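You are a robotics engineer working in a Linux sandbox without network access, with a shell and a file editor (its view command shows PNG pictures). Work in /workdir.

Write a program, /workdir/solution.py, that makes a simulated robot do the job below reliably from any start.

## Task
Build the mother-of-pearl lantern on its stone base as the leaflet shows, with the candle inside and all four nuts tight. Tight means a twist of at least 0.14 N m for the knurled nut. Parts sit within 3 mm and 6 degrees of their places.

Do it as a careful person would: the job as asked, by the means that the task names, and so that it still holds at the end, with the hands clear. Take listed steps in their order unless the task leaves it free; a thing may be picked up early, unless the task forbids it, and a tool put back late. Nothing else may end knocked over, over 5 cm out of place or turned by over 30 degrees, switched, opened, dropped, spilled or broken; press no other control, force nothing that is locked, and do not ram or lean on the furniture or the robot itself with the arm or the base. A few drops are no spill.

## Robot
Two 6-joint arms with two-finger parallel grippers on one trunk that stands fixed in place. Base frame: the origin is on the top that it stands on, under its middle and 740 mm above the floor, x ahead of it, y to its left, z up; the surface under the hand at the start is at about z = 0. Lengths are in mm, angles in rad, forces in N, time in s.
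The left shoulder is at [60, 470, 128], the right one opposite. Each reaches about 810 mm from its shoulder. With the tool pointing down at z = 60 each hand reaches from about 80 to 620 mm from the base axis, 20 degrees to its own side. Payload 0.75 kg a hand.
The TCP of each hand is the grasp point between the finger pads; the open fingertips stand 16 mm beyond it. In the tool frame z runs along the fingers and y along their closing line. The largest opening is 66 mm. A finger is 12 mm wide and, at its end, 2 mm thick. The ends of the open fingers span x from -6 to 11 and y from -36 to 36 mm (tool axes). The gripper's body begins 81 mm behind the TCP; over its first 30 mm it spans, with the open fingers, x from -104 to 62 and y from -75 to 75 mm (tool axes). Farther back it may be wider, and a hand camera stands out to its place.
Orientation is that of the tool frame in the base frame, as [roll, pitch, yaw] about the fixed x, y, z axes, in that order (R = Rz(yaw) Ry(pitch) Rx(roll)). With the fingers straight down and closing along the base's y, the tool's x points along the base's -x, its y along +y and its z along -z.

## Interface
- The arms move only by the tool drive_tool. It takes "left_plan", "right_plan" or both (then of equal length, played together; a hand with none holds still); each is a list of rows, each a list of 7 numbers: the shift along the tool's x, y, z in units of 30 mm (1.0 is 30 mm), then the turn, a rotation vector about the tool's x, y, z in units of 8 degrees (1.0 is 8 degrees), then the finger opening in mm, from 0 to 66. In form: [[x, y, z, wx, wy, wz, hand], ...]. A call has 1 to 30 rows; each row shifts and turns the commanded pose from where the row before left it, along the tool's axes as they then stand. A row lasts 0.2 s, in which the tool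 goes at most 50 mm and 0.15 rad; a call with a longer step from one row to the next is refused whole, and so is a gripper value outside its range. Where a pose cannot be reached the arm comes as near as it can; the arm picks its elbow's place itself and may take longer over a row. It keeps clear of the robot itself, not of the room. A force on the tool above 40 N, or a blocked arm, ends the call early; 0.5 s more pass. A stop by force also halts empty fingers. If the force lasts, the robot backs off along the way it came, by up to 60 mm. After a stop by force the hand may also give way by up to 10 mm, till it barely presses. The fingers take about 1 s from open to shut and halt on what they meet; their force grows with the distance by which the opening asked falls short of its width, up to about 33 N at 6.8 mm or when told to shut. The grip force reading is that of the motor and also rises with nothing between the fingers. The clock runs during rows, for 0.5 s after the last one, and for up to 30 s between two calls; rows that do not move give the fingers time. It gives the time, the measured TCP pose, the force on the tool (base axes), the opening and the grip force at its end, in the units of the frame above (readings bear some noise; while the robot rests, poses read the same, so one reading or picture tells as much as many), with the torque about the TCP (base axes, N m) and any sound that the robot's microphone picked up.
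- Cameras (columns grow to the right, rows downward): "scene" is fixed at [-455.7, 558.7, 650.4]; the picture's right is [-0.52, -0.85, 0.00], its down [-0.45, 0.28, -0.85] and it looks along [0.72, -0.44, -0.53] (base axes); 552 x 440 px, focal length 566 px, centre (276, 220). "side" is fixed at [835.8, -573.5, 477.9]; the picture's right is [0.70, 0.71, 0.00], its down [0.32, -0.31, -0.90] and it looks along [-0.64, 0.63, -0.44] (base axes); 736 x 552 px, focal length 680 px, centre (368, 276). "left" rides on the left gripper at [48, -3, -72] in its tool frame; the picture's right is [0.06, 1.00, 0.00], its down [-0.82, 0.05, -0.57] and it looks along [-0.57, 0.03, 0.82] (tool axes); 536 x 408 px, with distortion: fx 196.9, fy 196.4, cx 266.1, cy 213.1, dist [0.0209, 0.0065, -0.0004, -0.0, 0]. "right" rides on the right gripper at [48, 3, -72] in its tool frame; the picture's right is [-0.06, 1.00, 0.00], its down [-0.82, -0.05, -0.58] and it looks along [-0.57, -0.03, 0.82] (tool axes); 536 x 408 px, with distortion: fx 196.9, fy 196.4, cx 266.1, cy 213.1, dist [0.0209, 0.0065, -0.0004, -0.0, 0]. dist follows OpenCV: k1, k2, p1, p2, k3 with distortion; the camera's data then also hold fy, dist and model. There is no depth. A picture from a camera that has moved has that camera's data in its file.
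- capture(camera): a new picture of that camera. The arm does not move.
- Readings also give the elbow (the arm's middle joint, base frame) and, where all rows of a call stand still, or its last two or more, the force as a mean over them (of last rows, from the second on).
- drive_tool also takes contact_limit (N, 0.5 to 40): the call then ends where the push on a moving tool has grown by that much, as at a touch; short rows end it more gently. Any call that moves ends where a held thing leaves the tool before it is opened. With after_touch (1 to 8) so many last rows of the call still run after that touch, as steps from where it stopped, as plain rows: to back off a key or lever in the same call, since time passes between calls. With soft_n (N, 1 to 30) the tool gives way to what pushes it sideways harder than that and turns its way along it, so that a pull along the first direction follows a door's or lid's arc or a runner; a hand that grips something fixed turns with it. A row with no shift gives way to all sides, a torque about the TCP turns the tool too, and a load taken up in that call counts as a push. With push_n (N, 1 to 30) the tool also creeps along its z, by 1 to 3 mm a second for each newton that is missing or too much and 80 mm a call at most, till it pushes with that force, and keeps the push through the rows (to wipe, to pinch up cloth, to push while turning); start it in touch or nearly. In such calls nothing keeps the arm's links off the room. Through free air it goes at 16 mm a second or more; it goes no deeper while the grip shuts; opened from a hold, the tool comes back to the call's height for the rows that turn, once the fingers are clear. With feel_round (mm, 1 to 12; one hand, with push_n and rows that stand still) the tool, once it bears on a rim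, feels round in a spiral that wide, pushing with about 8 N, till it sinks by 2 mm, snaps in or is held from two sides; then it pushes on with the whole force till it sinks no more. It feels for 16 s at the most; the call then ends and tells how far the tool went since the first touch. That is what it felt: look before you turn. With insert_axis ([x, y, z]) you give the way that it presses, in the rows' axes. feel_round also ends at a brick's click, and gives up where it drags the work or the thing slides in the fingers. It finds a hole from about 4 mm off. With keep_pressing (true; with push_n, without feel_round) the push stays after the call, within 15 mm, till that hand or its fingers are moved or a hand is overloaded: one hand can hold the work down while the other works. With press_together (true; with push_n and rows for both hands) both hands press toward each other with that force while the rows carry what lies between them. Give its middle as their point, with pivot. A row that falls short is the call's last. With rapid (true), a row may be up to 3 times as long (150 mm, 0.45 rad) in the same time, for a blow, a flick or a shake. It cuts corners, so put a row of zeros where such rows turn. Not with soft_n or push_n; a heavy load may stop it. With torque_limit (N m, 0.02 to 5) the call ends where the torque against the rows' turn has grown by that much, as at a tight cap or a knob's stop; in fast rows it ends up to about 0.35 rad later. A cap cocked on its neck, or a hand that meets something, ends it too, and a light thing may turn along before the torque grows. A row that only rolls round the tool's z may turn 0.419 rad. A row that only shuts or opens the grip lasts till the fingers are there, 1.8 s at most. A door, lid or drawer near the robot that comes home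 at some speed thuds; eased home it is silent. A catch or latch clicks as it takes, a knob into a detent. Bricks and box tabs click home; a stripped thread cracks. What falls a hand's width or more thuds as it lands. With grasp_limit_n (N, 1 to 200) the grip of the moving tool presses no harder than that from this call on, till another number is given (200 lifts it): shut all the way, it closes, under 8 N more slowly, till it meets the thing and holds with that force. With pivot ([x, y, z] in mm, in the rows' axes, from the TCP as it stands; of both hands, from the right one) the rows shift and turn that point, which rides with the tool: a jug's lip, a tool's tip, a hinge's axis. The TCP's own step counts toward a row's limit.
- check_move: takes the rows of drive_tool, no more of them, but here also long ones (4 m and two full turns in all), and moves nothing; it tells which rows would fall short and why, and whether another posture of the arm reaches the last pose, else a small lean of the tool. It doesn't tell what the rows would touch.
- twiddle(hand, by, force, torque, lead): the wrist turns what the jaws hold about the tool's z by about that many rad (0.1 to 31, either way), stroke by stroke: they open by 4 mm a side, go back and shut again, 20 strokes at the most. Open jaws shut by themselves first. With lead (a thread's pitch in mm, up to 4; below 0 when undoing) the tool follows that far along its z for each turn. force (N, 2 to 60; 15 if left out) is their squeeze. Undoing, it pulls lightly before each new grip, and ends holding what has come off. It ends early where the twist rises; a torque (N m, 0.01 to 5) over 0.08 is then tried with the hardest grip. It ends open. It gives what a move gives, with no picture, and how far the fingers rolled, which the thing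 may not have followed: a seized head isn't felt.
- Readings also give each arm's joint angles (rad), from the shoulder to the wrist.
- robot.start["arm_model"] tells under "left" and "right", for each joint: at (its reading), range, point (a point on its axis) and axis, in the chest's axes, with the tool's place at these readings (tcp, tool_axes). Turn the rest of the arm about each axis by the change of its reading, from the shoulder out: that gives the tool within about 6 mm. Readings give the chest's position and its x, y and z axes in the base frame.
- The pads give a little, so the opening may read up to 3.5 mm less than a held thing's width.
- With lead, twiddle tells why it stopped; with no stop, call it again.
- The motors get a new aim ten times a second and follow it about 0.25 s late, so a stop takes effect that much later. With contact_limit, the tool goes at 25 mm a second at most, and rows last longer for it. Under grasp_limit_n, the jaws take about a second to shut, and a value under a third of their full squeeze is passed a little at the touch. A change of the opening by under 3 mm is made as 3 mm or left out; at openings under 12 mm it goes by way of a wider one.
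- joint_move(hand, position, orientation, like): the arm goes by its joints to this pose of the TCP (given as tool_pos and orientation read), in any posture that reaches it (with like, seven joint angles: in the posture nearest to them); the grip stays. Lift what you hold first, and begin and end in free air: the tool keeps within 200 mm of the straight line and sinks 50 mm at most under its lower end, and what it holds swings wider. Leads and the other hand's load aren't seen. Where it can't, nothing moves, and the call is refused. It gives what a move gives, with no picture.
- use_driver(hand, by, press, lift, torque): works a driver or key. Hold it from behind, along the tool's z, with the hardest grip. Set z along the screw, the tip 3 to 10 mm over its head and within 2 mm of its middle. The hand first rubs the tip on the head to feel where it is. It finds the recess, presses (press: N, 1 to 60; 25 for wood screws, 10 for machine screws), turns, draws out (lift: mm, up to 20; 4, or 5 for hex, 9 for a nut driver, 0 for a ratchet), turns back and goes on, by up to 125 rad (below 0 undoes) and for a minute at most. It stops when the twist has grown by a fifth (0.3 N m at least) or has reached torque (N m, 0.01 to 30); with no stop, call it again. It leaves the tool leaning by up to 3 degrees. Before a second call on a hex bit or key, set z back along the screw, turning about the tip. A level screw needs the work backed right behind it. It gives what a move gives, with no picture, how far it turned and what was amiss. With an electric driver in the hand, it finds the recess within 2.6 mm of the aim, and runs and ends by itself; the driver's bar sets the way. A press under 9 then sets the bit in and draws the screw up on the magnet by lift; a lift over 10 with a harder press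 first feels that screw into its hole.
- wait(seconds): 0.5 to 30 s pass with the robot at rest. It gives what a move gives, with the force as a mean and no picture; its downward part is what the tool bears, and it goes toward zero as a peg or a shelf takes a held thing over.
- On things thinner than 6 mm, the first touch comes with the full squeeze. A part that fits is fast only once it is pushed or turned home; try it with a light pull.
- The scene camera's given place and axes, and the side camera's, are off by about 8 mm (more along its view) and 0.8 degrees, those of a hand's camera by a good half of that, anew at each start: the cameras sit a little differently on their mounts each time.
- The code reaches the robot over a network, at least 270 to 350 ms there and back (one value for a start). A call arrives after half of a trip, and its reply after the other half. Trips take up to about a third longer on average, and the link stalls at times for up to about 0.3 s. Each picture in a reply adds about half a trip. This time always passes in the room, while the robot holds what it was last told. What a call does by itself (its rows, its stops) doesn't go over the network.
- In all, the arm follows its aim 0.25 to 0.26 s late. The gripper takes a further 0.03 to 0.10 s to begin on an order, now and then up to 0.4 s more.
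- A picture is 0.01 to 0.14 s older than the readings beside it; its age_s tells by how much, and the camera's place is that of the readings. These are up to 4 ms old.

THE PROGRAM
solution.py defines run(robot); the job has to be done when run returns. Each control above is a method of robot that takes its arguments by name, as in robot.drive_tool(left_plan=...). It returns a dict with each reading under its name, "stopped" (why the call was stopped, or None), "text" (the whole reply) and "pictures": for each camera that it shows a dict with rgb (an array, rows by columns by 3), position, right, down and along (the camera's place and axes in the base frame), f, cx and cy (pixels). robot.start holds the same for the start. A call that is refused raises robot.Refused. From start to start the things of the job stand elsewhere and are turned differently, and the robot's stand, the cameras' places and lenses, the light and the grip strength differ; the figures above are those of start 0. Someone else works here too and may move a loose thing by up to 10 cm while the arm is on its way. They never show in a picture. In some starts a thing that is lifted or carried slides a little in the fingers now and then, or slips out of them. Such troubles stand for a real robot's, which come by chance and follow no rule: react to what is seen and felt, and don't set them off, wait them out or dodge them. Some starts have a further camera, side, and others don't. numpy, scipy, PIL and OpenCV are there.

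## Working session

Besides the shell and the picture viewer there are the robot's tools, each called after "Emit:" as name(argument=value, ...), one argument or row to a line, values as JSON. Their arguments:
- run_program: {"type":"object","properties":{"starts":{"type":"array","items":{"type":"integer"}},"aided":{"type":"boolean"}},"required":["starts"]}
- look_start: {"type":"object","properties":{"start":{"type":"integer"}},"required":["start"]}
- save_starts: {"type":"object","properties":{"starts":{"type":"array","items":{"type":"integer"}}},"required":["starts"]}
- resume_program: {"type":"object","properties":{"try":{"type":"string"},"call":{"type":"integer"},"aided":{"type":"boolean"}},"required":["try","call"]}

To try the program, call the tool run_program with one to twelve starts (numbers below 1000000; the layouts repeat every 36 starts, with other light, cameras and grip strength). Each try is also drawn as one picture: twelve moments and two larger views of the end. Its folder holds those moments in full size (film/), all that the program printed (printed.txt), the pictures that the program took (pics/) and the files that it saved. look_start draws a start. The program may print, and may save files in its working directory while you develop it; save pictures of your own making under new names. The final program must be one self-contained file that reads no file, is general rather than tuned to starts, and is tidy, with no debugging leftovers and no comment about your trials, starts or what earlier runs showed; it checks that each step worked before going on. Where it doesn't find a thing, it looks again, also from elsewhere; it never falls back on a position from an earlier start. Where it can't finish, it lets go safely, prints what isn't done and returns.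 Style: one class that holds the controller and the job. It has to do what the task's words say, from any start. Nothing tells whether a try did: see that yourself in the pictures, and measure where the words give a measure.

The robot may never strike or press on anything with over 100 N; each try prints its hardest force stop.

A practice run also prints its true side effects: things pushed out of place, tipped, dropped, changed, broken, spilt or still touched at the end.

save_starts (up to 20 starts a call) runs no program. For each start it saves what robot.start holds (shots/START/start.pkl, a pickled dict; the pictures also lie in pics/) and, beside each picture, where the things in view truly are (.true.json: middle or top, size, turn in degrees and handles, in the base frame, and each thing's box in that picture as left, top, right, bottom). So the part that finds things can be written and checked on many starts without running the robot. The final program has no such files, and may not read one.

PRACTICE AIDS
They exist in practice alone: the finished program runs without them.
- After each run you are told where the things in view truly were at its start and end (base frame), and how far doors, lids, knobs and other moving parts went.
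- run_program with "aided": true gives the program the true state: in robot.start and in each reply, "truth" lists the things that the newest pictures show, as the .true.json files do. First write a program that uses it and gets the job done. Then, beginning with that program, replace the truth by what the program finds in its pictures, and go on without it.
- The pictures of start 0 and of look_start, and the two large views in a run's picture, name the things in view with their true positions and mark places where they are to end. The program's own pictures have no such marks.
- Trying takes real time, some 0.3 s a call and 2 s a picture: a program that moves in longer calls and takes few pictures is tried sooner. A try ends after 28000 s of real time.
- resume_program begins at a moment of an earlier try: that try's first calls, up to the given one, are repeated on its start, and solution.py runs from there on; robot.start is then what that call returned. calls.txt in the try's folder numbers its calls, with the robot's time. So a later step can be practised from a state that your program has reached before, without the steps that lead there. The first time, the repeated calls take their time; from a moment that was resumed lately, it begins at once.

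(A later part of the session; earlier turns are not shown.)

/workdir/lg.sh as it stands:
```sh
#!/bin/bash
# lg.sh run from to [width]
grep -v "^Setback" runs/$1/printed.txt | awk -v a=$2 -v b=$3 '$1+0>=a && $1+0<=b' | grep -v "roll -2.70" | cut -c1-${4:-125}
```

```bash
cd /workdir; cat src/g_planning.py
```

```text
    # ---- planning

    @staticmethod
    def station(part, parent, local, world, gate=0.0, seat=None, rank=0, lean=shift(), cost=0.0):
        """A place where a hand may take a part or leave it; the opening that leads there lies `gate` above it."""
        return Record(part=part, parent=parent, local=local, world=world, gate=gate, seat=seat, rank=rank, lean=lean,
                      rise=max(gate + 14, 40 * (seat is None)), cost=cost, holds={})

    def place_of(self, station):
        """The pose of a station, in line with the parts that guide a part into it."""
        guides = self.all(PARTS[station.part.kind].guide) if station.parent is self.base else []
        slips = [guide.local[:2, 3] - PARTS[guide.kind].seats[guide.seat][:2, 3] for guide in guides
                 if guide.seat is not None and norm(guide.local[:2, 3] - station.local[:2, 3]) < 50]
        return self.pose(station.parent) @ shift(*np.mean(slips or [(0, 0)], 0)) @ station.local

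    def is_free(self, parent, local, part):
        point = carry(self.pose(parent) @ local, part.form.centre)
        return all(norm(carry(self.pose(body), body.form.centre) - point) > 20 for body in self.known()
                   if body is not part and (body.kind == part.kind or body.kind in PLATES))

    def best_hold(self, arm, grasp, station):
        """The cheapest way for a grasp to serve a station, among the part's equal turns, or None."""
        rules, options, seated = PARTS[station.part.kind], [], station.seat is not None
        screwed = seated and station.part.kind == "nut"
        if screwed and (grasp.tool[2, 2] > -0.995 or norm(grasp.tool[:2, 3]) > 3.5):
            return None
        place = self.place_of(station)
        for like in np.array(rules.likes) @ station.lean:
            tool = place @ like @ grasp.tool
            tries = sum(side == arm.side and norm(old[:3, 3] - tool[:3, 3]) + 80 * norm(old[:3, 2] - tool[:3, 2]) < 12
                        for side, old in station.part.tried)
            if tool[2, 2] < -0.45 + 0.1 * grasp.give and abs(tool[2, 1]) < 0.2 and tries < 2:
                joints = np.array([self.joints_to(arm, shift(z=z) @ tool) for z in (0, station.rise)])
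                spare = room_to_limits(joints).min(0)
                if spare.min() > -0.06 * grasp.give:
                    strain = np.maximum(1 - spare / [0.2, 0.2, 0.3, 0.3, 0.2, 0.3], 0) ** 2 @ [1, 1, 2, 1, 1, 1]
                    strain = strain * (1 + 2 * screwed) + 0.3 * joints[0, 3] ** 2 + 0.12 * joints[0, 5] ** 2
                    options.append((station.cost + strain + 2 * tries, like, tool, joints))
        best, hand = None, options and self.hand(arm, [grasp.width - 1, grasp.width + 10 if seated else grasp.opening])
        least = 1 - 2 * grasp.give
        for cost, like, tool, joints in sorted(options, key=lambda option: option[0]):
            if best and cost >= best.cost:
                break
            if carry(tool, hand.corners)[:, 2].min() < least - 0.5:
                continue
            if tool[2, 2] > -0.9 and clearance(FOREARM_PACK, chain(arm.side, joints[0])[3], station.world, 15) < 15:
                continue
            leeway = min(self.leeway(arm, posture, hand, 8) for posture in joints)
            for drop in range(0, 1 + rules.drop * seated, 2):
                room = leeway
                for z in np.arange(drop, station.rise + 12, 12):
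                    room = clearance(hand, shift(z=z) @ tool, station.world, room) if room > least else room
                roomy = cost + drop / 4
                total = roomy + (8 - room) ** 2 / 16 + 4 * (room <= 1)
                if room > least and (not best or total < best.cost):
                    best = Record(arm=arm, grasp=grasp, station=station, like=like, drop=drop, cost=total)
                if best and best.cost <= roomy:
                    break
        return best

    def hold_at(self, station, arm, grasp):
        if (arm.side, id(grasp)) not in station.holds:
            station.holds[arm.side, id(grasp)] = self.best_hold(arm, grasp, station)
        return station.holds[arm.side, id(grasp)]

    def holds_at(self, station, awkward=False):
        kind = station.part.kind
        choice = TIPPING_GRASPS[kind] if station.rank else PARTS[kind].grasps + SPARE_GRASPS[kind] * awkward
        holds = (self.hold_at(station, arm, grasp) for arm in self.arms.values() for grasp in choice)
        return [hold for hold in holds if hold]

    def takes_of(self, parts, awkward=False):
        """The holds that take any of some parts; awkward ones use spare grasps, and may tip the part as they close."""
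        takes = []
        for part in parts:
            world = self.obstacles(part)
            for tip in (0, -1, 1) if awkward and not part.rank else (0,):
                lean = shift(z=12) @ spin(0, tip * (4 if part.parent else 9) * DEG) @ shift(z=-12)
                here = self.station(part, None, self.pose(part), world, part.gate,
                                    rank=part.rank, lean=lean, cost=1.5 * abs(tip))
                takes += self.holds_at(here, awkward)
        return takes

    def cheapest_move(self, takes, stations):
        """Of some holds that take a part, the cheapest that can also leave it at one of some stations.

        After setbacks chance has a say, so that the same move is not tried over and over.
        """
        pairs = ((take, self.hold_at(station, take.arm, take.grasp)) for take in takes for station in stations)
        moves = [Record(take=take, leave=leave, cost=6 + take.grasp.cost + take.cost + leave.cost
                        + self.rng.uniform(0, max(self.setbacks - 1, 0))) for take, leave in pairs if leave]
        return min(moves, key=lambda move: move.cost, default=None)

    def free_seats(self, part, world, leans=(0, 2, 4, 6, 8)):
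        """The seats that are open to a part; a nut may lean a little for a far rod."""
        rules = PARTS[part.kind]
        return [self.station(part, self.base, local, world, rules.gate, seat, 0, spin(1, -lean * DEG), lean * 0.75)
                for seat, local in enumerate(rules.seats) if self.is_free(self.base, local, part)
                for lean in (leans if part.kind == "nut" else (0,))]

    def free_slots(self, part, world, rank=0):
        """Where a plate or a post can wait: in a rack, and an upright plate also on a panel in the lantern."""
        rules, racks = PARTS["pane"], [rack for rack in self.known() if rack.kind in RACKS]
        places = [(self.base, rules.seats[panel.seat], rules.gate) for panel in self.all("panel")
                  if panel.seat is not None and part.kind in PLATES and not rank]
        places += [(rack, slot @ ON_END[part.kind] if rank else slot, RACK_DEPTH) for rack in racks
                   if part.kind in (("post",) if rack.kind == "post rack" else PLATES)
                   for slot in rack_slots(rack.kind)]
        return [self.station(part, parent, local, world, gate, rank=rank) for parent, local, gate in places
                if self.is_free(parent, local, part)]

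    def crowded(self, part):
        """The obstacles as they will be once the lantern stands and the frame has left its stand."""
        lantern = Record(kind="lantern", form=FINISHED, parent=self.base, local=shift())
        return self.obstacles(part, [lantern, *self.stands])

    def table_stops(self, part, rest, rank):
        """Places on the bare table that both hands reach, the handiest first, each with the part's turns."""
        world = self.crowded(part)
        probe = pack([(shape(prism(circle(4, count=4), 1, 60, ANY)), shift())])
        size = norm(carry(rest, part.form.corners)[:, :2], axis=1).max()
        spots = np.mgrid[60:470:20, -260:261:20].reshape(2, -1).T
        far = np.max([norm(spots - shoulder[:2], axis=1) for shoulder in SHOULDERS.values()], 0)
        spots, far = spots[far < 650], far[far < 650]
        rooms = np.array([clearance(probe, shift(*spot), world, size + 60) for spot in spots]) - size
        merits = np.where(rooms > 8, rooms - np.maximum(far - 520, 0) / 2, -np.inf)
        while np.isfinite(merits.max()):
            spot = spots[merits.argmax()]
            merits[norm(spots - spot, axis=1) < 35] = -np.inf
            yield [self.station(part, None, shift(*spot) @ turn @ rest, world, rank=rank)
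                   for turn in turns_about_z(12)[:12 if rank else max(12 // len(PARTS[part.kind].likes), 1)]]

    def stops(self, part, world, rank):
        """Batches of places where a part can wait in a posture of some rank."""
        rest = dict(RESTS[part.kind]).get(rank)
        if rest is None or part.kind in PLATES and not rank:
            return [[slot] for slot in self.free_slots(part, world, rank)]
        return list(itertools.islice(self.table_stops(part, rest, rank), 8 if rank else 26))

    def by_way_of(self, takes, batches, goals, best=None):
        """The first move of the cheapest way from some holds over one stop to a goal, if that beats a given move."""
        for count, stops in enumerate(batches):
            if best and count > (12 if stops[0].parent else 2 if stops[0].rank else 5):
                break
            for stop in stops:
                first = self.cheapest_move(takes, [stop])
                onward = first and self.cheapest_move(self.holds_at(stop), goals)
                if onward and (not best or first.cost + onward.cost < best.cost):
                    best = Record(take=first.take, leave=first.leave, cost=first.cost + onward.cost)
        return best

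    def plan(self, part, takes, two_stops=False):
        """The first move of the cheapest way from some holds to a free seat, by way of a stop or two if need be.

        Where no such way is in sight, it is a gain to bring a fallen part nearer to upright.
        """
        world = self.obstacles(part)
        goals = self.free_seats(part, world)
        if two_stops and not part.rank:
            goals = [stop for stops in self.stops(part, world, 0)[:12] for stop in stops
                     if self.cheapest_move(self.holds_at(stop), goals)]
        best = None if part.regrip else self.cheapest_move(takes, goals)
        for rank in range(part.rank + 1):
            batches = [] if best and best.cost < 13 else self.stops(part, world, rank)
            best = self.by_way_of(takes, batches, goals, best)
            goals = sum(batches[:8], [])
            best = best or self.cheapest_move(takes, goals * (rank < part.rank))
            if best:
                break
        return best

    def next_take(self, loose):
        """The move that brings one of some loose parts on; a seated pane may move to a seat that they do not get to."""
        loose = [part for part in loose if part.parent is self.base] or loose
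        stranded = [part for part in loose if not self.takes_of([part])]
        movable = [pane for pane in self.all("pane")
                   if loose[0].kind == "pane" and not loose[0].rank and pane.seat is not None and pane.handled < 2]

        def plan_for(parts, awkward=False, two_stops=False):
            part = loose[0] if parts is movable else parts[0]
            return self.plan(part, self.takes_of(parts, awkward), two_stops)

        return (stranded and plan_for(stranded, True) or plan_for(loose) or plan_for(loose, True)
                or plan_for(loose, True, two_stops=True) or movable and plan_for(movable))

    def next_leave(self, arm):
        """Where the held part can go with the grasp as it truly is; a little less room and reach will do for that."""
        part = arm.held
        grasp = Record(tool=inv(part.local), width=part.width, opening=part.width + 14, cost=0, give=1)
        takes = [Record(arm=arm, grasp=grasp, cost=0)]
        return (self.plan(part, takes) or self.plan(part, takes, two_stops=True)
                or self.cheapest_move(takes, sum(self.stops(part, self.obstacles(part), part.rank), [])))
```

```bash
cd /workdir; cat src/h_handling.py
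```

```text
    # ---- handling

    def confirm(self, part):
        """Checks by the last picture that a part, or what it stands in, is where it was."""
        thing = part.parent or part
        if max(thing.share or 0, part.share or 0) < (0.6 if part.kind == "nut" else 0.3):
            self.lose(part if thing is self.base else thing)
            raise Trouble(f"the {thing.kind} is not where it was")

    def confirm_base(self):
        """Checks by the last picture, if that shows its place, that the stone base is where it was."""
        if self.base.group_share is not None and self.base.group_share < 0.2:
            self.lose(self.base)
            raise Trouble("the base is not where it was")

    def withdraw(self, arm, height):
        """Lifts the hand straight up to a height."""
        self.glide(arm, shift(z=max(height - self.pose(arm)[2, 3], 0)) @ self.pose(arm), 7)

    def take(self, hold):
        """Grips a part and lifts it clear."""
        arm, part, grasp = hold.arm, hold.station.part, hold.grasp

        def tool(rise=0.0):
            return shift(z=rise) @ self.pose(part) @ hold.like @ grasp.tool

        part.tried.append((arm.side, tool()))
        self.call_on(arm)
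        self.travel(arm, tool(hold.station.rise), grasp.opening)
        self.look(arm)
        self.note("confirm", part.share, (part.parent or part).share)  # DEV
        self.confirm(part)
        arm.clear_above = tool(hold.station.rise)[2, 3]
        if part.parent is self.base:
            self.glide(arm, tool(hold.station.rise - 15))
            self.look(arm)
        for tries in range(3):
            self.glide(arm, tool(), again=tries > 0)
            self.look(arm)
            miss = step_of(inv(tool()) @ self.pose(arm))
            self.note("take miss", miss[:3].round(1), (miss[3:] / DEG).round(1), "share %.2f" % (part.share or 0))  # DEV
            if (abs(miss[:3]) < [1.8, 1.3, 1.8]).all():
                break
        if abs(miss[:3]).max() > 5:
            raise Trouble(f"the {arm.side} hand does not get to the {part.kind}")
        self.set_grip(arm, 0)
        self.note("gripped %.1f of %.1f" % (arm.opening, grasp.width), self.reading[arm.side + "_finger_force"])  # DEV
        if not -2.5 < arm.opening - grasp.width < 1.5:
            self.set_grip(arm, grasp.opening)
            self.lose(part)
            raise Trouble(f"the fingers did not get the {part.kind}")
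        arm.held, part.width, part.seat = part, arm.opening, None
        part.handled += 1
        held = self.pose(arm) @ motion(-miss * [1, 0, 1, 0, 1, 0]) @ inv(grasp.tool)
        self.locate(part, arm, held, [1, 0.4, 1, 0.7, 1.5, 0.7], self.pose(arm))
        self.withdraw(arm, arm.clear_above)
        self.look(arm)
        self.note("held", self.show(part.local @ grasp.tool), "share %.2f" % (part.share or 0))  # DEV

    def leave(self, hold):
        """Brings the held part to its place and lets go of it."""
        arm, station, part = hold.arm, hold.station, hold.arm.held
        if part.kind == "nut" and station.seat is not None:
            self.wind_back(hold)
        above = shift(z=station.rise) @ self.place_of(station) @ hold.like @ inv(part.local)
        self.call_on(arm)
        self.travel(arm, above)
        arm.clear_above = above[2, 3]
        self.look(arm)
        eyes = [arm]
        if station.parent is self.base:
            self.confirm_base()
            eyes += self.watch(arm, station.rise) if part.kind in PLATES else []
        self.lower(hold, eyes)
        arm.held, part.regrip, released = None, False, self.pose(part)
        self.set_grip(arm, min(part.width + (10 if station.gate else 30), 66))
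        self.note_at(part, station, self.place_of(station) @ hold.like, 1.5)
        self.withdraw(arm, arm.clear_above)
        shares = []
        for eye in eyes:
            self.look(eye, dragged=part.slack)
            shares.append(part.share or 0)
            self.note("left", self.show(inv(self.place_of(station) @ hold.like) @ self.pose(part)), "share %.2f" % (part.share or 0))  # DEV
        height = (self.pose(part) - self.place_of(station))[2, 3]
        if max(shares) < 0.28:
            self.lose(part)
            part.last = released
            raise Trouble(f"the {part.kind} is not where it was left")
        if height > 3 and not part.slack:
            part.seat = None
            raise Trouble(f"the {part.kind} is stuck {height:.0f} mm above its place")
        if height < 0 and station.parent:
            part.local = shift(z=-height) @ part.local

    def lower(self, hold, eyes):
        """Lines the held part up over its place and lowers it, wiggling it through the opening where it catches."""
        arm, station = hold.arm, hold.station
        part, gate, grip = arm.held, station.gate, arm.held.local

        def goal():
            return self.place_of(station) @ hold.like

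        def miss():
            """How far each corner of the part's foot is from its place."""
            corners = carry(goal(), part.form.corners)
            foot = corners[:, 2] < corners[:, 2].min() + 0.5
            return (carry(self.pose(part), part.form.corners) - corners)[foot]

        def sink(height, wiggle=0.0, **options):
            """Gives how high the part's foot then is."""
            tool = shift(z=height) @ goal() @ inv(grip)
            if wiggle:
                self.wiggle(arm, tool, wiggle, 1.5 * DEG)
            else:
                self.glide(arm, tool, **options)
            for eye in eyes:
                self.look(eye)
            self.note("  wiggle" if wiggle else "  to", "%.1f:" % height, self.show(inv(goal()) @ self.pose(part)), "share %.2f" % (part.share or 0), self.show(grip @ inv(part.local)))  # DEV
            return miss()[:, 2].max()

        def enter(depth, limit, wiggle):
            return sink(depth, stride=4, learn=False) < limit or sink(depth, wiggle) < limit

        def check_grip():
            slide = step_of(inv(part.local @ hold.grasp.tool)) * [1, 1, 1, 60, 60, 60]
            if norm(slide) > (8 if part.kind == "pane" else 4):
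                raise Trouble(f"the {part.kind} has slid in the fingers")

        end = hold.drop or -2
        for attempt in range(3):
            check_grip()
            for tries, enough in enumerate((1.2, 1.2, 1.6, 2.0, 2.4)):
                grip = part.local
                sink(gate + 5, again=tries > 0)
                check_grip()
                if norm(miss()[:, :2].mean(0)) < enough or not gate:
                    break
            if not gate:
                sink(-1.5, stride=3, learn=False)
                return
            if part.kind == "nut":
                enter(gate - 4.5, gate - 0.7, 1.5 + attempt / 2)
                if self.catch_thread(arm, station, grip):
                    return
            else:
                steps = [(gate - 5, gate - 2, 2.5 + attempt), (gate - 17, gate - 12, 2)]
                steps = [step for step in steps if step[0] > end + 4]
                limit = end + 5
                if part.kind in PLATES:
                    limit = max(end + 12, gate / 2 - 3) if len(steps) > 1 else end + 6
                if all(enter(*step) for step in steps + [(end, limit, 1.5 if steps else 2.5 + attempt)]):
                    return
            sink(gate + 8)
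        part.regrip = True
        raise Trouble(f"the {part.kind} does not go in")

    def put_down(self, arm):
        """Lowers the held part to a free spot of the table just as it hangs, and lets go."""
        part = arm.held
        low = carry(self.pose(part), part.form.corners)[:, 2].min()
        start, world = shift(z=-low) @ self.pose(arm), self.obstacles(part)
        hand, outward = self.hand(arm, [part.width + 20], part), chain(arm.side, arm.joints)[1][:3, 0]
        turns = np.arange(0, 90, 6) * DEG * -np.sign(arm.joints[0])
        for reach, turn in itertools.product((0, -60, -120, -180, 60), turns):
            tool = shift(*SHOULDERS[arm.side]) @ spin(2, turn) @ shift(*reach * outward - SHOULDERS[arm.side]) @ start
            if room_to_limits(self.joints_to(arm, tool)).min() > 0 and clearance(hand, tool, world, 20) >= 20:
                self.travel(arm, shift(z=40) @ tool)
                arm.clear_above = self.pose(arm)[2, 3] + 40
                self.glide(arm, tool, 4, learn=False)
                self.set_grip(arm, min(part.width + 20, 66))
                arm.held = None
                self.lose(part)
                return self.clear_hands()
        raise Trouble(f"there is no room to set the {part.kind} down")

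    # ---- screwing

    def wind_back(self, hold):
        """Turns a hold about the nut's axis to where the wrist begins a stroke."""
        wrist = self.joints_to(hold.arm, self.place_of(hold.station) @ hold.like @ hold.grasp.tool)[5]
        hold.like = hold.like @ spin(2, wrist + STROKE)

    def roll(self, arm, wrist, stride=0.2, **limits):
        """Turns the wrist alone to an angle; gives whether that was stopped."""
        count = int(abs(wrist - arm.aim[5]) / stride) + 1
        rows = [[0.0] * 5 + [float((wrist - arm.aim[5]) / count / ROW_UNITS[5]), arm.grip]] * count
        arm.aim = np.r_[arm.aim[:5], wrist]
        stopped = any(self.order("drive_tool", arm, **{arm.side + "_plan": rows[first:first + 30]}, **limits)
                      for first in range(0, count, 30))
        self.note("  roll %.2f -> %.3f" % (wrist, arm.joints[5]), arm.opening, self.reading[arm.side + "_ft_force"], "twist %.2f" % self.twist(arm), "STOP" * stopped)  # DEV
        if stopped:
            self.take_over(arm, arm.joints)
        self.check_hold(arm)
        return stopped

    def twist(self, arm):
        """The torque that opposes screwing in."""
        return -chain(arm.side, arm.joints)[6][:3, 2] @ self.reading[arm.side + "_torque"]

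    def catch_thread(self, arm, seat, grip):
        """Gives the nut on its rod a first stroke and tries it with a light pull; turns back if it is not fast."""
        self.roll(arm, STROKE, torque_limit=0.15)
        try:
            self.glide(arm, shift(z=7) @ self.pose(arm), 3, learn=False)
        except Trouble:
            if not arm.held:
                raise
        self.look(arm, dragged=True)
        self.relax(arm)
        self.note("  pulled", self.show(inv(self.place_of(seat)) @ self.pose(arm) @ grip))  # DEV
        offset = (self.pose(arm) @ grip - self.place_of(seat))[:3, 3]
        if offset[2] < THREAD + 3 and norm(offset[:2]) < 4.5:
            return True
        self.roll(arm, -STROKE)
        return False

    def firm_up(self, arm):
        """Turns the wrist on in small steps, till the twist is ample or the pads slip; gives the highest twist."""
        twists, highest = [], 0.0
        while len(twists) < 14 and arm.aim[5] < JOINT_HIGH[5] and highest < AMPLE_TWIST:
            self.roll(arm, arm.aim[5] + 0.025)
            twists.append(self.twist(arm))
            highest = max(highest, sum(twists[-4:]) / 4)
        return highest

    def screw_down(self, nut):
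        """Turns a nut down its rod, stroke by stroke, until it is tight."""
        stations = [station for station in self.free_seats(nut, self.obstacles(nut)) if station.seat == nut.seat]
        holds = [hold for station in stations for hold in self.holds_at(station)]
        if not holds:
            raise Trouble("no hand gets at a nut on its rod")
        hold = min(holds, key=lambda hold: hold.cost)
        self.wind_back(hold)
        arm, seat = hold.arm, hold.station.local

        def height():
            return nut.local[2, 3] - seat[2, 3]

        def tool(rise=0.0):
            knurl = self.pose(self.base) @ shift(*nut.local[:3, 3]) @ shift(z=KNURL + rise)
            return knurl @ hold.like @ shift(z=-KNURL) @ hold.grasp.tool @ shift(OUTWARD, 0, -0.5)

        self.call_on(arm)
        self.travel(arm, tool(25), hold.grasp.opening)
        arm.clear_above = tool(25)[2, 3]
        self.look(arm)
        self.confirm_base()
        wanted = LEAST_TWIST + 0.04
        for _ in range(14):
            for tries, enough in enumerate((0.9, 0.9, 0.9, 1.2, 1.5, 2.0)):
                miss = step_of(inv(tool()) @ self.pose(arm))
                self.note("  nut at %.1f" % height(), "share %.2f" % (nut.share or 0), miss[:3].round(1), "base", self.show(self.base.local))  # DEV
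                if (abs(miss[:3]) < [enough, 2 * enough, 3.2]).all():
                    break
                self.glide(arm, tool(), 5, again=tries > 0)
                self.look(arm)
            self.relax(arm)
            self.set_grip(arm, 0)
            if abs(arm.opening - nut.width) > 2.5:
                self.set_grip(arm, hold.grasp.opening)
                raise Trouble("the fingers did not get the nut on its rod")
            twist = self.roll(arm, STROKE, 0.2 if height() > 1.6 else 0.07, torque_limit=0.12) and self.firm_up(arm)
            sunk = max(height() - PITCH * (arm.joints[5] + STROKE) / (2 * np.pi), 0)
            self.set_grip(arm, hold.grasp.opening)
            self.locate(nut, self.base, self.pose(self.base) @ seat @ shift(z=sunk), [0.3, 0.3, 0.5, 0.5, 0.5, 0])
            self.roll(arm, -STROKE)
            self.look(arm, dragged=True)
            self.confirm_base()
            if twist > wanted and height() < 2.5:
                nut.slack = False
                self.note("  tight at %.1f, twist %.3f" % (height(), twist), "base", self.show(self.base.local))  # DEV
                return self.withdraw(arm, arm.clear_above)
            if twist > LEAST_TWIST:
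                wanted = max(wanted - 0.02, LEAST_TWIST)
        raise Trouble("a nut does not come tight")

    # ---- the job

    def start(self):
        """Finds all things and marks the small parts that have to be moved aside before the lantern bars the way."""
        for arm in self.arms.values():
            self.take_over(arm, raised(arm.side, arm.joints, max(280 - self.pose(arm)[2, 3], 5)))
        self.survey()
        for _ in range(2):
            if len(self.known()) < len(self.bodies):
                self.survey(again=True)
        self.stands = [Record(kind="stand", form=STAND, parent=None, local=shift(z=-14) @ frame.local)
                       for frame in self.all("frame") if frame.local is not None]
        self.make_room()

    def make_room(self):
        for part in self.all("nut") + self.all("cowl"):
            if part.local is not None and self.base.local is not None:
                holds = self.holds_at(self.station(part, None, part.local, self.crowded(part)))
                part.regrip = all(hold.cost > 1.5 for hold in holds)

    def undone(self):
        return [part for kind in PARTS for part in self.all(kind) if part.seat is None or part.slack]

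    def pending(self):
        """The parts that the next step is about."""
        undone = self.undone()
        urgent = [part for part in undone if part.regrip or part.slack or part.rank]
        return urgent[:1] or [part for part in undone if part.kind == undone[0].kind]

    def clear_hands(self):
        """Lifts a hand that was left among the things."""
        for arm in self.arms.values():
            height, arm.clear_above = arm.clear_above, 0.0
            if height > self.pose(arm)[2, 3] + 6:
                self.withdraw(arm, height)

    def advance(self, loose):
        """Takes the next step with some loose parts of one kind."""
        self.clear_hands()
        if self.base.local is None:
            return self.find_again(self.base)
        for arm in self.arms.values():
            if arm.held:
                move = self.next_leave(arm)
                if move: self.describe(move.leave)  # DEV
                return self.leave(move.leave) if move else self.put_down(arm)
        if loose[0].slack:
            return self.screw_down(loose[0])
        lost = [part for part in loose if not self.is_known(part)]
        if lost:
            return self.find_again(lost[0].parent or lost[0])
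        move = self.next_take(loose)
        if not move:
            raise Trouble(f"no hand can bring a {loose[0].kind} to its place")
        self.describe(move.take)  # DEV
        return self.take(move.take)

    def build(self):
        """Works through the leaflet's steps for as long as that gets it on."""
        fewest, patience = len(self.undone()), PATIENCE
        while self.undone() and patience > 0:
            self.checkpoint(None)  # DEV
            try:
                self.advance(self.pending())
                patience -= 1
            except Trouble as trouble:
                self.note("TROUBLE", trouble)  # DEV
                print(f"Setback: {trouble}.")
                patience, self.setbacks = patience - 3, self.setbacks + 1
            if len(self.undone()) < fewest:
                fewest, patience, self.setbacks = len(self.undone()), PATIENCE, 0

    def finish(self):
        """Sets down what is still held, parks the hands and tells what is not done."""
        for arm in self.arms.values():
            for step in (self.clear_hands, lambda: arm.held and self.put_down(arm), lambda: self.park(arm)):
                try:
                    step()
                except Trouble as trouble:
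                    print(f"Setback: {trouble}.")
        undone = [part.kind + " (not tight)" * part.slack for part in self.undone()]
        print("Not in place: " + ", ".join(undone) + "." if undone else "The lantern is built and its nuts are tight.")


def run(robot):
    """Does the whole job."""
    builder = LanternBuilder(robot)
    try:
        builder.start()
        builder.build()
    finally:
        builder.finish()
```

```bash
cd /workdir; ./lg.sh 028_start198 0 2000 160 | grep -E "TAKE|LEAVE|TROUBLE|discover" | head -100; ls runs/028_start198
```

```text
  54 discover base 1 [332.  99.   0.] [0. 0. 1.] rank 0 [0.63, 0.48, 0.53, 0.57, 0.77, 0.67, 0.62, 0.54, 0.67, 0.67, 0.74]
  54 discover leaflet 1 [496.  99.   0.] [0. 0. 1.] rank 0 [0.63, 0.62, 0.7, 0.66, 0.62, 0.72, 0.76, 0.79, 0.51, 0.61, 0.66, 0.56, 0.69]
  54 discover post rack 1 [274. 382.   0.] [0. 0. 1.] rank 0 [0.65, 0.71, 0.71, 0.47, 0.75, 0.82, 0.41, 0.57]
  54 discover panel rack 1 [382. 334.   0.] [0. 0. 1.] rank 0 [0.62, 0.68, 0.54, 0.63, 0.83, 0.83, 0.83, 0.59, 0.67, 0.67, 0.74, 0.67, 0.83]
  54 discover pane rack 1 [387. -87.   0.] [0. 0. 1.] rank 0 [0.69, 0.67, 0.73, 0.79, 0.86, 0.93, 0.71, 0.73, 0.63, 0.9, 0.69]
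  54 discover frame 1 [ 243. -350.   14.] [0. 0. 1.] rank 0 [0.69, 0.72, 0.72, 0.6, 0.73, 0.51, 0.72, 0.74, 0.54]
  54 discover cowl 1 [382. 515.   0.] [0. 0. 1.] rank 0 [0.75, 0.28, 0.54, 0.76, 0.82, 0.72, 0.82]
  54 discover candle 1 [158. 226.   0.] [0. 0. 1.] rank 0 [0.71, 0.69, 0.74, 0.67, 0.75, 0.72]
  54 discover cup 1 [493. 416.   0.] [0. 0. 1.] rank 0 [0.84, 0.71, 0.78, 0.77, 0.51, 0.39, 0.63, 0.64, 0.68, 0.67, 0.88]
  54 discover nut 1 [ 225. -167.    0.] [0. 0. 1.] rank 0 [1.29, 1.24, 0.97, 1.07, 1.17, 1.1, 1.19, 1.31]
  54 discover nut 2 [444.  83.   0.] [0. 0. 1.] rank 0 [1.18, 0.68, 1.15, 0.83, 1.07, 1.26, 1.18, 1.06]
  54 discover nut 3 [308. -90.   0.] [0. 0. 1.] rank 0 [1.34, 1.05, 0.96, 1.07, 1.07, 1.17, 1.23, 1.2, 1.11]
  54 discover nut 4 [ 415. -298.    0.] [0. 0. 1.] rank 0 [1.12, 0.98, 0.96, 1.04, 1.03, 1.27, 0.75, 0.82, 0.93, 1.24, 0.67]
  54 TAKE nut 2 left tilt 0 [444.  83.   0.] seat None q [-0.79  0.78  1.05  0.01  1.32 -0.35] cost 0.0 drop 0
  64 LEAVE nut 2 left tilt -0 [120. -40.   0.] seat None q [-1.45  0.67  1.26  0.01  1.22  0.03] cost 0.0 drop 0
  74 TAKE cup 1 left tilt 0 [493. 416.   0.] seat None q [-0.12  0.43  1.68  0.01  1.04  0.05] cost 0.0 drop 0
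  85 LEAVE cup 1 left tilt -0 [331.  98.  30.] seat 0 q [-0.94  0.45  1.53  0.01  1.17  0.54] cost 1.0 drop 0
  95 TAKE candle 1 left tilt 0 [158. 226.   0.] seat None q [-1.19 -0.08  2.36  0.01  0.87  0.03] cost 0.0 drop 0
 103 LEAVE candle 1 left tilt -1 [332.  98.  34.] seat 0 q [-0.95  0.44  1.48  0.02  1.24  0.53] cost 0.1 drop 0
 115 TAKE post 4 left tilt 12 [262. 463.  12.] seat None q [-0.09 -0.58  2.55  0.07  0.98 -0.36] cost 0.0 drop 0
 123 LEAVE post 4 left tilt 12 [375. 142.  31.] seat 2 q [-0.87  0.28  1.57  0.19  1.17 -1.02] cost 0.2 drop 0
 143 TAKE post 3 left tilt 12 [269. 408.  12.] seat None q [-0.38 -0.5   2.49  0.14  0.98 -0.69] cost 0.1 drop 0
 151 LEAVE post 3 left tilt 12 [287. 143.  31.] seat 3 q [-1.05  0.12  1.8   0.21  1.13 -1.22] cost 0.2 drop 0
 167 TAKE post 1 left tilt 12 [287. 302.  12.] seat None q [-0.53 -0.24  2.28 -0.19  0.98  0.89] cost 0.1 drop 0
 175 LEAVE post 1 left tilt 12 [287.  55.  31.] seat 0 q [-1.15  0.37  1.44  0.2   1.27 -1.28] cost 0.3 drop 0
 193 TAKE post 2 left tilt 12 [277. 355.  12.] seat None q [-0.6  -0.38  2.4   0.18  0.98 -0.93] cost 0.1 drop 0
 201 LEAVE post 2 left tilt 12 [376.  54.  31.] seat 1 q [-0.87  0.48  1.25 -0.14  1.25  0.64] cost 0.3 drop 0
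 223 TAKE panel 4 left tilt -6 [383. 402.   5.] seat None q [-0.19  0.14  2.05 -0.02  1.07 -0.25] cost 0.0 drop 0
 233 LEAVE panel 4 left tilt -6 [332. 143.  36.] seat 0 q [-0.84  0.35  1.61 -0.08  1.26 -0.9 ] cost 3.1 drop 8
 262 TAKE panel 3 left tilt -6 [383. 356.   4.] seat None q [-0.32  0.18  1.99 -0.03  1.09 -0.38] cost 0.0 drop 0
 272 LEAVE panel 3 left tilt -7 [288.  99.  36.] seat 1 q [-1.04  0.4   1.53  0.07  1.32  0.42] cost 3.7 drop 4
 297 TAKE panel 2 left tilt -6 [382. 311.   4.] seat None q [-0.45  0.22  1.93 -0.02  1.1  -0.51] cost 0.0 drop 0
 308 LEAVE panel 2 left tilt -6 [376.  99.  36.] seat 3 q [-0.89  0.56  1.26  0.07  1.41  0.58] cost 3.3 drop 6
 339 TAKE panel 1 left tilt -6 [381. 265.   5.] seat None q [-0.55  0.28  1.83 -0.03  1.13 -0.62] cost 0.0 drop 0
 350 LEAVE panel 1 left tilt -6 [332.  55.  36.] seat 2 q [-0.96  0.58  1.23 -0.08  1.4  -1.03] cost 3.3 drop 6
 373 TAKE pane 4 left tilt 24 [388. -17.   5.] seat None q [-1.12  0.83  0.87  0.43  1.34 -1.27] cost 2.6 drop 0
 383 LEAVE pane 4 left tilt 24 [287. 100.  76.] seat 1 q [-0.9   0.08  1.86 -0.32  0.91  0.75] cost 0.1 drop 0
 410 TAKE pane 3 left tilt 36 [388. -63.   5.] seat None q [-1.19  0.92  0.78  0.63  1.25 -1.44] cost 0.4 drop 0
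 423 LEAVE pane 3 left tilt 35 [332.  56.  76.] seat 2 q [-1.21  0.34  1.56  0.66  1.1  -1.56] cost 1.5 drop 0
 446 TAKE pane 2 right tilt 36 [ 389. -111.    5.] seat None q [ 1.01  0.36  1.79 -0.72  0.79  1.47] cost 0.4 drop 0
 457 LEAVE pane 2 right tilt 37 [376.  99.  76.] seat 3 q [ 0.94  0.76  0.85  0.47  1.02 -0.77] cost 2.6 drop 0
 497 TROUBLE the pane has slid in the fingers
 498 LEAVE pane 2 right tilt 43 [375.  98.  76.] seat 3 q [ 0.93  0.71  0.98  0.61  0.88 -0.91] cost 1.4 drop 0
 522 TROUBLE the pane has slid in the fingers
 522 LEAVE pane 2 right tilt 33 [387. -67.   5.] seat None q [ 1.04  0.49  1.56 -0.58  0.89  1.35] cost 0.3 drop 0
 555 TROUBLE the pane does not go in
 556 LEAVE pane 2 right tilt 27 [387. -66.   5.] seat None q [ 1.    0.5   1.51 -0.43  0.92  1.21] cost 0.2 drop 0
 585 TROUBLE the pane does not go in
 586 LEAVE pane 2 right tilt 27 [387. -67.   5.] seat None q [ 1.    0.5   1.5  -0.43  0.92  1.21] cost 0.2 drop 0
 625 TROUBLE the pane does not go in
 626 LEAVE pane 2 right tilt 27 [387. -66.   5.] seat None q [ 1.    0.5   1.5  -0.43  0.92  1.22] cost 0.2 drop 0
 657 TROUBLE the pane does not go in
 658 LEAVE pane 2 right tilt 27 [387. -66.   5.] seat None q [ 1.    0.51  1.5  -0.43  0.92  1.22] cost 0.2 drop 0
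 693 TROUBLE the pane does not go in
 694 LEAVE pane 2 right tilt 27 [387. -66.   5.] seat None q [ 1.    0.51  1.5  -0.43  0.92  1.22] cost 0.2 drop 0
 721 TROUBLE the pane does not go in
 722 LEAVE pane 2 right tilt 27 [ 388. -112.    5.] seat None q [ 0.94  0.39  1.69 -0.45  0.83  1.21] cost 0.2 drop 0
 759 TROUBLE the pane does not go in
 760 LEAVE pane 2 right tilt 27 [389. -65.   5.] seat None q [ 1.    0.51  1.49 -0.43  0.93  1.21] cost 0.2 drop 0
 795 TROUBLE the pane does not go in
 796 LEAVE pane 2 right tilt 27 [388. -65.   5.] seat None q [ 1.    0.51  1.49 -0.43  0.93  1.22] cost 0.2 drop 0
 823 TROUBLE the pane does not go in
 824 LEAVE pane 2 right tilt 27 [ 388. -111.    5.] seat None q [ 0.94  0.4   1.68 -0.45  0.84  1.22] cost 0.2 drop 0
 851 TROUBLE the pane does not go in
 852 LEAVE pane 2 right tilt 27 [390. -64.   5.] seat None q [ 1.    0.52  1.48 -0.43  0.93  1.22] cost 0.2 drop 0
 881 TROUBLE the pane does not go in
calls.pkl
calls.txt
ck0054.pkl
ck0064.pkl
ck0074.pkl
ck0085.pkl
ck0095.pkl
ck0103.pkl
ck0115.pkl
ck0123.pkl
ck0143.pkl
ck0151.pkl
ck0167.pkl
ck0175.pkl
ck0193.pkl
ck0201.pkl
ck0223.pkl
ck0233.pkl
ck0262.pkl
ck0272.pkl
ck0297.pkl
ck0308.pkl
ck0339.pkl
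ck0350.pkl
ck0373.pkl
ck0383.pkl
ck0410.pkl
ck0423.pkl
ck0446.pkl
ck0457.pkl
ck0497.pkl
ck0522.pkl
ck0555.pkl
ck0585.pkl
ck0625.pkl
ck0657.pkl
ck0693.pkl
ck0721.pkl
ck0759.pkl
ck0795.pkl
ck0823.pkl
ck0851.pkl
film
film.png
moves.pkl
o0007.jpg
o0010.jpg
o0013.jpg
o0016.jpg
o0019.jpg
o0022.jpg
o0025.jpg
o0028.jpg
o0033.jpg
o0036.jpg
o0039.jpg
o0042.jpg
o0045.jpg
o0048.jpg
o0051.jpg
o0054.jpg
o0059.jpg
o0061.jpg
o0064.jpg
o0067.jpg
o0069.jpg
o0071.jpg
o0074.jpg
o0078.jpg
o0080.jpg
o0082.jpg
o0085.jpg
o0088.jpg
o0090.jpg
o0092.jpg
o0095.jpg
o0098.jpg
o0100.jpg
o0103.jpg
o0106.jpg
o0108.jpg
o0110.jpg
o0112.jpg
o0115.jpg
o0118.jpg
o0120.jpg
o0123.jpg
o0126.jpg
o0128.jpg
o0130.jpg
o0132.jpg
o0134.jpg
o0136.jpg
o0139.jpg
o0143.jpg
o0146.jpg
o0148.jpg
o0151.jpg
o0154.jpg
o0156.jpg
o0158.jpg
o0160.jpg
o0163.jpg
o0167.jpg
o0170.jpg
o0172.jpg
o0175.jpg
o0178.jpg
o0180.jpg
o0182.jpg
o0184.jpg
o0186.jpg
o0189.jpg
o0193.jpg
o0196.jpg
o0198.jpg
o0201.jpg
o0204.jpg
o0206.jpg
o0208.jpg
o0210.jpg
o0212.jpg
o0214.jpg
o0216.jpg
o0219.jpg
o0223.jpg
o0226.jpg
o0228.jpg
o0230.jpg
o0233.jpg
o0236.jpg
o0239.jpg
o0240.jpg
o0242.jpg
o0243.jpg
o0245.jpg
o0246.jpg
o0248.jpg
o0249.jpg
o0251.jpg
o0252.jpg
o0254.jpg
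o0255.jpg
o0257.jpg
o0258.jpg
o0261.jpg
o0262.jpg
o0267.jpg
o0269.jpg
o0272.jpg
o0275.jpg
o0279.jpg
o0280.jpg
o0282.jpg
o0283.jpg
o0285.jpg
o0286.jpg
o0288.jpg
o0289.jpg
o0292.jpg
o0293.jpg
o0296.jpg
o0297.jpg
o0303.jpg
o0305.jpg
o0308.jpg
o0311.jpg
o0315.jpg
o0316.jpg
o0318.jpg
o0319.jpg
o0321.jpg
o0322.jpg
o0324.jpg
o0325.jpg
o0327.jpg
o0328.jpg
o0330.jpg
o0331.jpg
o0334.jpg
o0335.jpg
o0338.jpg
o0339.jpg
o0345.jpg
o0347.jpg
o0350.jpg
o0353.jpg
o0356.jpg
o0357.jpg
o0359.jpg
o0360.jpg
o0362.jpg
o0363.jpg
o0365.jpg
o0366.jpg
o0368.jpg
o0369.jpg
o0372.jpg
o0373.jpg
o0378.jpg
o0380.jpg
o0383.jpg
o0386.jpg
o0390.jpg
o0391.jpg
o0393.jpg
o0394.jpg
o0396.jpg
o0397.jpg
o0399.jpg
o0400.jpg
o0402.jpg
o0403.jpg
o0405.jpg
o0406.jpg
o0409.jpg
o0410.jpg
o0416.jpg
o0418.jpg
o0420.jpg
o0423.jpg
o0426.jpg
o0429.jpg
o0430.jpg
o0432.jpg
o0433.jpg
o0435.jpg
o0436.jpg
o0438.jpg
o0439.jpg
o0441.jpg
o0442.jpg
o0445.jpg
o0446.jpg
o0452.jpg
o0454.jpg
o0457.jpg
o0460.jpg
o0463.jpg
o0464.jpg
o0466.jpg
o0467.jpg
o0469.jpg
o0470.jpg
o0472.jpg
o0473.jpg
o0475.jpg
o0476.jpg
o0478.jpg
o0479.jpg
o0481.jpg
o0482.jpg
o0484.jpg
o0485.jpg
o0487.jpg
o0488.jpg
o0490.jpg
o0491.jpg
o0493.jpg
o0494.jpg
o0496.jpg
o0497.jpg
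o0503.jpg
o0506.jpg
o0507.jpg
o0509.jpg
o0510.jpg
o0512.jpg
o0513.jpg
o0515.jpg
o0516.jpg
o0518.jpg
o0519.jpg
o0521.jpg
o0522.jpg
o0527.jpg
o0529.jpg
o0531.jpg
o0533.jpg
o0535.jpg
o0537.jpg
o0539.jpg
o0541.jpg
o0543.jpg
o0545.jpg
o0547.jpg
o0549.jpg
o0551.jpg
o0553.jpg
o0555.jpg
o0559.jpg
o0561.jpg
o0563.jpg
o0565.jpg
o0567.jpg
o0569.jpg
o0571.jpg
o0573.jpg
o0575.jpg
o0577.jpg
o0579.jpg
o0581.jpg
o0583.jpg
o0585.jpg
o0589.jpg
o0591.jpg
o0593.jpg
o0595.jpg
o0597.jpg
o0599.jpg
o0601.jpg
o0603.jpg
o0605.jpg
o0607.jpg
o0609.jpg
o0611.jpg
o0613.jpg
o0615.jpg
o0617.jpg
o0619.jpg
o0621.jpg
o0623.jpg
o0625.jpg
o0629.jpg
o0631.jpg
o0633.jpg
o0635.jpg
o0637.jpg
o0639.jpg
o0641.jpg
o0643.jpg
o0645.jpg
o0647.jpg
o0649.jpg
o0651.jpg
o0653.jpg
o0655.jpg
o0657.jpg
o0661.jpg
o0663.jpg
o0665.jpg
o0667.jpg
o0669.jpg
o0671.jpg
o0673.jpg
o0675.jpg
o0677.jpg
o0679.jpg
o0681.jpg
o0683.jpg
o0685.jpg
o0687.jpg
o0689.jpg
o0691.jpg
o0693.jpg
o0697.jpg
o0699.jpg
o0701.jpg
o0703.jpg
o0705.jpg
o0707.jpg
o0709.jpg
o0711.jpg
o0713.jpg
o0715.jpg
o0717.jpg
o0719.jpg
o0721.jpg
o0725.jpg
o0727.jpg
o0729.jpg
o0731.jpg
o0733.jpg
o0735.jpg
o0737.jpg
o0739.jpg
o0741.jpg
o0743.jpg
o0745.jpg
o0747.jpg
o0749.jpg
o0751.jpg
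o0753.jpg
o0755.jpg
o0757.jpg
o0759.jpg
o0763.jpg
o0765.jpg
o0767.jpg
o0769.jpg
o0771.jpg
o0773.jpg
o0775.jpg
o0777.jpg
o0779.jpg
o0781.jpg
o0783.jpg
o0785.jpg
o0787.jpg
o0789.jpg
o0791.jpg
o0793.jpg
o0795.jpg
o0799.jpg
o0801.jpg
o0803.jpg
o0805.jpg
o0807.jpg
o0809.jpg
o0811.jpg
o0813.jpg
o0815.jpg
o0817.jpg
o0819.jpg
o0821.jpg
o0823.jpg
o0827.jpg
o0829.jpg
o0831.jpg
o0833.jpg
o0835.jpg
o0837.jpg
o0839.jpg
o0841.jpg
o0843.jpg
o0845.jpg
o0847.jpg
o0849.jpg
o0851.jpg
o0855.jpg
o0857.jpg
o0859.jpg
o0861.jpg
o0863.jpg
o0865.jpg
o0867.jpg
o0869.jpg
o0871.jpg
o0873.jpg
o0875.jpg
o0877.jpg
o0879.jpg
o0881.jpg
pics
printed.txt
solution.py
```

```bash
cd /workdir; ./lg.sh 028_start198 446 590 150
```

```text
 446 left (0.1 -0.5 0.9 | 0.0 0.0 0.4) share 0.84
 446 TAKE pane 2 right tilt 36 [ 389. -111.    5.] seat None q [ 1.01  0.36  1.79 -0.72  0.79  1.47] cost 0.4 drop 0
 452 confirm 0.729462612614462 0.8867274330338526
 454 take miss [ 0.6 -0.4 -0.7] [ 0.1  0.1 -0. ] share 0.78
 455 gripped 2.9 of 4.0 27.1
 457 held (0.3 0.2 1.1 | -0.2 0.5 0.1) share 0.83
 457 LEAVE pane 2 right tilt 37 [376.  99.  76.] seat 3 q [ 0.94  0.76  0.85  0.47  1.02 -0.77] cost 2.6 drop 0
 467   to 64.2: (-0.8 -0.9 62.2 | 0.2 -0.4 -0.3) share 0.09 (0.1 0.0 0.9 | -0.0 0.9 -0.0)
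 470   to 64.2: (-2.1 -3.0 60.1 | -0.4 1.4 -0.2) share 0.09 (-0.7 0.0 0.0 | -0.2 -1.0 -0.1)
 473   to 64.2: (-0.7 1.7 65.1 | 0.2 0.9 0.2) share 0.08 (-0.9 -0.0 -0.2 | 0.0 -1.0 0.0)
 476   to 64.2: (-1.1 1.9 66.7 | 0.1 1.3 0.0) share 0.08 (-0.9 0.1 -0.3 | 0.0 -1.5 -0.1)
 479   to 64.2: (-1.2 -0.0 66.0 | -0.1 -0.0 -0.2) share 0.19 (-0.1 0.0 0.2 | 0.1 -0.1 -0.1)
 482   to 54.2: (-1.4 -1.1 61.9 | -0.3 -0.5 -0.2) share 0.09 (-0.2 0.1 0.7 | 0.2 -0.0 -0.1)
 485   wiggle 54.2: (-2.2 -1.1 56.2 | 0.1 0.8 -0.0) share 0.09 (-0.5 0.1 1.0 | 0.3 -0.7 -0.2)
 488   to 42.2: (-2.4 -1.6 55.8 | -0.5 -0.2 -0.0) share 0.09 (-0.7 0.1 1.5 | 0.2 -0.6 -0.2)
 491   wiggle 42.2: (-2.4 -2.8 55.5 | -0.9 -0.3 -0.7) share 0.08 (-1.0 0.0 1.7 | -0.1 -1.0 -0.2)
 494   to 67.2: (-6.0 -0.9 63.7 | 0.0 3.0 -0.4) share 0.07 (-2.1 -0.0 1.4 | -0.1 -2.7 -0.2)
 497   to 64.2: (-8.1 -1.9 58.9 | 0.1 2.4 -0.2) share 0.10 (-1.3 0.1 1.7 | 0.1 -1.2 -0.1)
 497 TROUBLE the pane has slid in the fingers
 498 LEAVE pane 2 right tilt 43 [375.  98.  76.] seat 3 q [ 0.93  0.71  0.98  0.61  0.88 -0.91] cost 1.4 drop 0
 510   to 64.2: (2.2 0.7 71.5 | -0.4 -0.8 0.1) share 0.09 (-0.1 -0.0 0.2 | -0.0 0.0 0.0)
 513   to 64.2: (1.2 0.8 69.9 | -0.3 -0.7 -0.3) share 0.12 (0.1 -0.0 -0.2 | -0.1 0.3 0.0)
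 516   to 64.2: (2.7 0.2 69.3 | -0.1 -2.1 0.5) share 0.08 (-0.4 -0.0 -0.4 | 0.1 1.3 0.1)
 519   to 64.2: (5.8 0.3 73.7 | 0.3 -5.5 -0.3) share 0.14 (1.8 0.1 3.8 | 0.1 4.8 -0.0)
 522   to 64.2: (6.6 -0.4 76.1 | -0.4 -5.3 0.2) share 0.08 (0.8 -0.1 1.6 | 0.3 3.8 -0.0)
 522 TROUBLE the pane has slid in the fingers
 522 LEAVE pane 2 right tilt 33 [387. -67.   5.] seat None q [ 1.04  0.49  1.56 -0.58  0.89  1.35] cost 0.3 drop 0
 529   to 18.0: (-3.0 -0.5 16.2 | 0.1 0.4 0.1) share 0.60 (-0.4 -0.0 0.7 | -0.0 -0.2 -0.1)
 531   to 18.0: (-0.5 -0.2 16.2 | -0.2 0.2 -0.0) share 0.65 (0.0 0.0 0.0 | -0.1 -0.0 -0.0)
 533   to 8.0: (3.3 1.6 15.3 | 0.2 -0.7 0.4) share 0.64 (0.0 0.0 0.1 | -0.2 -0.1 -0.0)
 535   wiggle 8.0: (2.0 0.0 15.5 | -0.2 -0.7 0.2) share 0.61 (0.0 0.1 0.2 | -0.2 -0.0 -0.0)
 537   to 21.0: (-2.7 -1.1 20.8 | -0.1 0.4 -0.2) share 0.65 (0.0 0.0 0.3 | -0.2 0.0 -0.0)
 539   to 18.0: (2.0 -0.1 17.8 | 0.1 -0.2 0.1) share 0.64 (-0.0 0.0 0.1 | -0.0 0.0 -0.0)
 541   to 18.0: (0.2 0.3 20.8 | 0.5 0.2 -0.0) share 0.62 (-0.0 -0.0 0.0 | 0.0 0.0 0.0)
 543   to 8.0: (2.2 0.3 15.3 | 0.4 -0.7 0.2) share 0.60 (0.0 -0.0 0.1 | -0.0 0.0 0.0)
 545   wiggle 8.0: (2.1 -0.2 15.3 | 0.1 -0.6 0.2) share 0.59 (-0.0 -0.0 0.1 | -0.0 0.0 -0.0)
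 547   to 21.0: (-0.3 -2.5 18.4 | -0.4 0.2 -0.3) share 0.49 (0.0 -0.0 0.1 | -0.0 0.0 0.0)
 549   to 18.0: (-0.2 -0.2 15.9 | -0.2 0.2 -0.0) share 0.62 (-0.0 0.0 0.0 | 0.0 -0.0 -0.0)
 551   to 8.0: (2.9 2.1 15.2 | 0.2 -0.8 0.6) share 0.58 (-0.0 0.0 0.1 | -0.0 0.0 -0.0)
 553   wiggle 8.0: (2.5 1.7 15.3 | 0.4 -0.9 -0.0) share 0.62 (-0.0 0.0 0.1 | -0.1 0.0 -0.0)
 555   to 21.0: (-2.0 -1.9 16.9 | -0.4 0.2 -0.0) share 0.50 (-0.0 0.0 0.1 | -0.1 0.0 -0.0)
 555 TROUBLE the pane does not go in
 556 LEAVE pane 2 right tilt 27 [387. -66.   5.] seat None q [ 1.    0.5   1.51 -0.43  0.92  1.21] cost 0.2 drop 0
 561   to 18.0: (1.4 -1.4 16.2 | -0.4 0.2 0.3) share 0.47 (-0.0 -0.0 0.0 | 0.0 0.0 0.0)
 563   to 18.0: (0.8 -0.7 18.5 | 0.0 -0.1 -0.3) share 0.63 (-0.0 -0.0 0.0 | 0.0 0.0 -0.0)
 565   to 8.0: (2.4 -0.1 15.4 | 0.4 -0.8 -0.0) share 0.61 (-0.0 -0.0 0.0 | 0.0 0.0 -0.0)
 567   wiggle 8.0: (4.5 1.6 15.3 | 0.3 -0.8 0.1) share 0.68 (-0.0 -0.0 0.0 | -0.0 0.0 0.0)
 569   to 21.0: (1.7 1.0 20.6 | 0.1 -0.0 0.3) share 0.69 (-0.0 0.0 0.0 | -0.0 0.0 0.0)
 571   to 18.0: (0.6 -0.8 17.5 | 0.0 0.2 0.4) share 0.59 (0.0 -0.0 0.0 | 0.0 0.0 -0.0)
 573   to 8.0: (2.1 0.2 16.0 | 0.4 -0.4 0.3) share 0.59 (0.0 -0.0 0.0 | 0.0 0.0 -0.0)
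 575   wiggle 8.0: (2.7 0.6 15.9 | 0.4 -0.6 -0.1) share 0.64 (0.0 -0.0 0.0 | 0.0 0.0 -0.0)
 577   to 21.0: (-0.2 -1.4 20.0 | -0.2 0.2 0.1) share 0.53 (-0.0 -0.0 0.0 | 0.0 0.0 -0.0)
 579   to 18.0: (0.6 -0.8 16.3 | 0.1 0.1 0.2) share 0.55 (-0.0 -0.0 0.0 | 0.0 0.0 -0.0)
 581   to 8.0: (3.0 0.6 15.7 | 0.5 -0.7 0.1) share 0.64 (-0.0 -0.0 0.0 | 0.0 0.0 -0.0)
 583   wiggle 8.0: (4.3 1.4 15.9 | 0.4 -0.7 -0.0) share 0.65 (-0.0 -0.0 0.0 | 0.0 -0.0 -0.0)
 585   to 21.0: (0.8 -0.5 21.0 | 0.2 0.1 -0.3) share 0.69 (-0.0 -0.0 0.0 | 0.0 -0.0 -0.0)
 585 TROUBLE the pane does not go in
 586 LEAVE pane 2 right tilt 27 [387. -67.   5.] seat None q [ 1.    0.5   1.5  -0.43  0.92  1.21] cost 0.2 drop 0
```

```bash
cd /workdir; cat ov.py; python ov.py 028_start198 463 464 469 470 478 479 496 497 506 507 521 522 cols=4
```

```text
"""ov.py run n1 n2 ... [crop=x0,y0,x1,y1] [cols=3] [scale=..]: montage of overlays (or raw pictures with raw=1)"""
import sys,glob; sys.path.insert(0,'/workdir')
from util import *
run=sys.argv[1]; ns=[a for a in sys.argv[2:] if '=' not in a]; o=dict(a.split('=') for a in sys.argv[2:] if '=' in a)
x0,y0,x1,y1=map(int,o.get('crop','0,0,536,408').split(','))
ims=[]
for n in ns:
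    if o.get('raw'): im=cv2.resize(cv2.imread(calls(run)[1][int(n)-1][2]['pictures'].popitem()[1]['file']),None,fx=2,fy=2,interpolation=cv2.INTER_CUBIC)
    else: im=cv2.imread(f'/workdir/runs/{run}/o{int(n):04d}.jpg')
    ims.append(im[2*y0:2*y1,2*x0:2*x1])
cols=int(o.get('cols',min(3,len(ims)))); sc=float(o.get('scale',min(1.5,1500/cols/ims[0].shape[1])))
montage(ims,cols,'/workdir/tmp/a.jpg',ns,sc)
```

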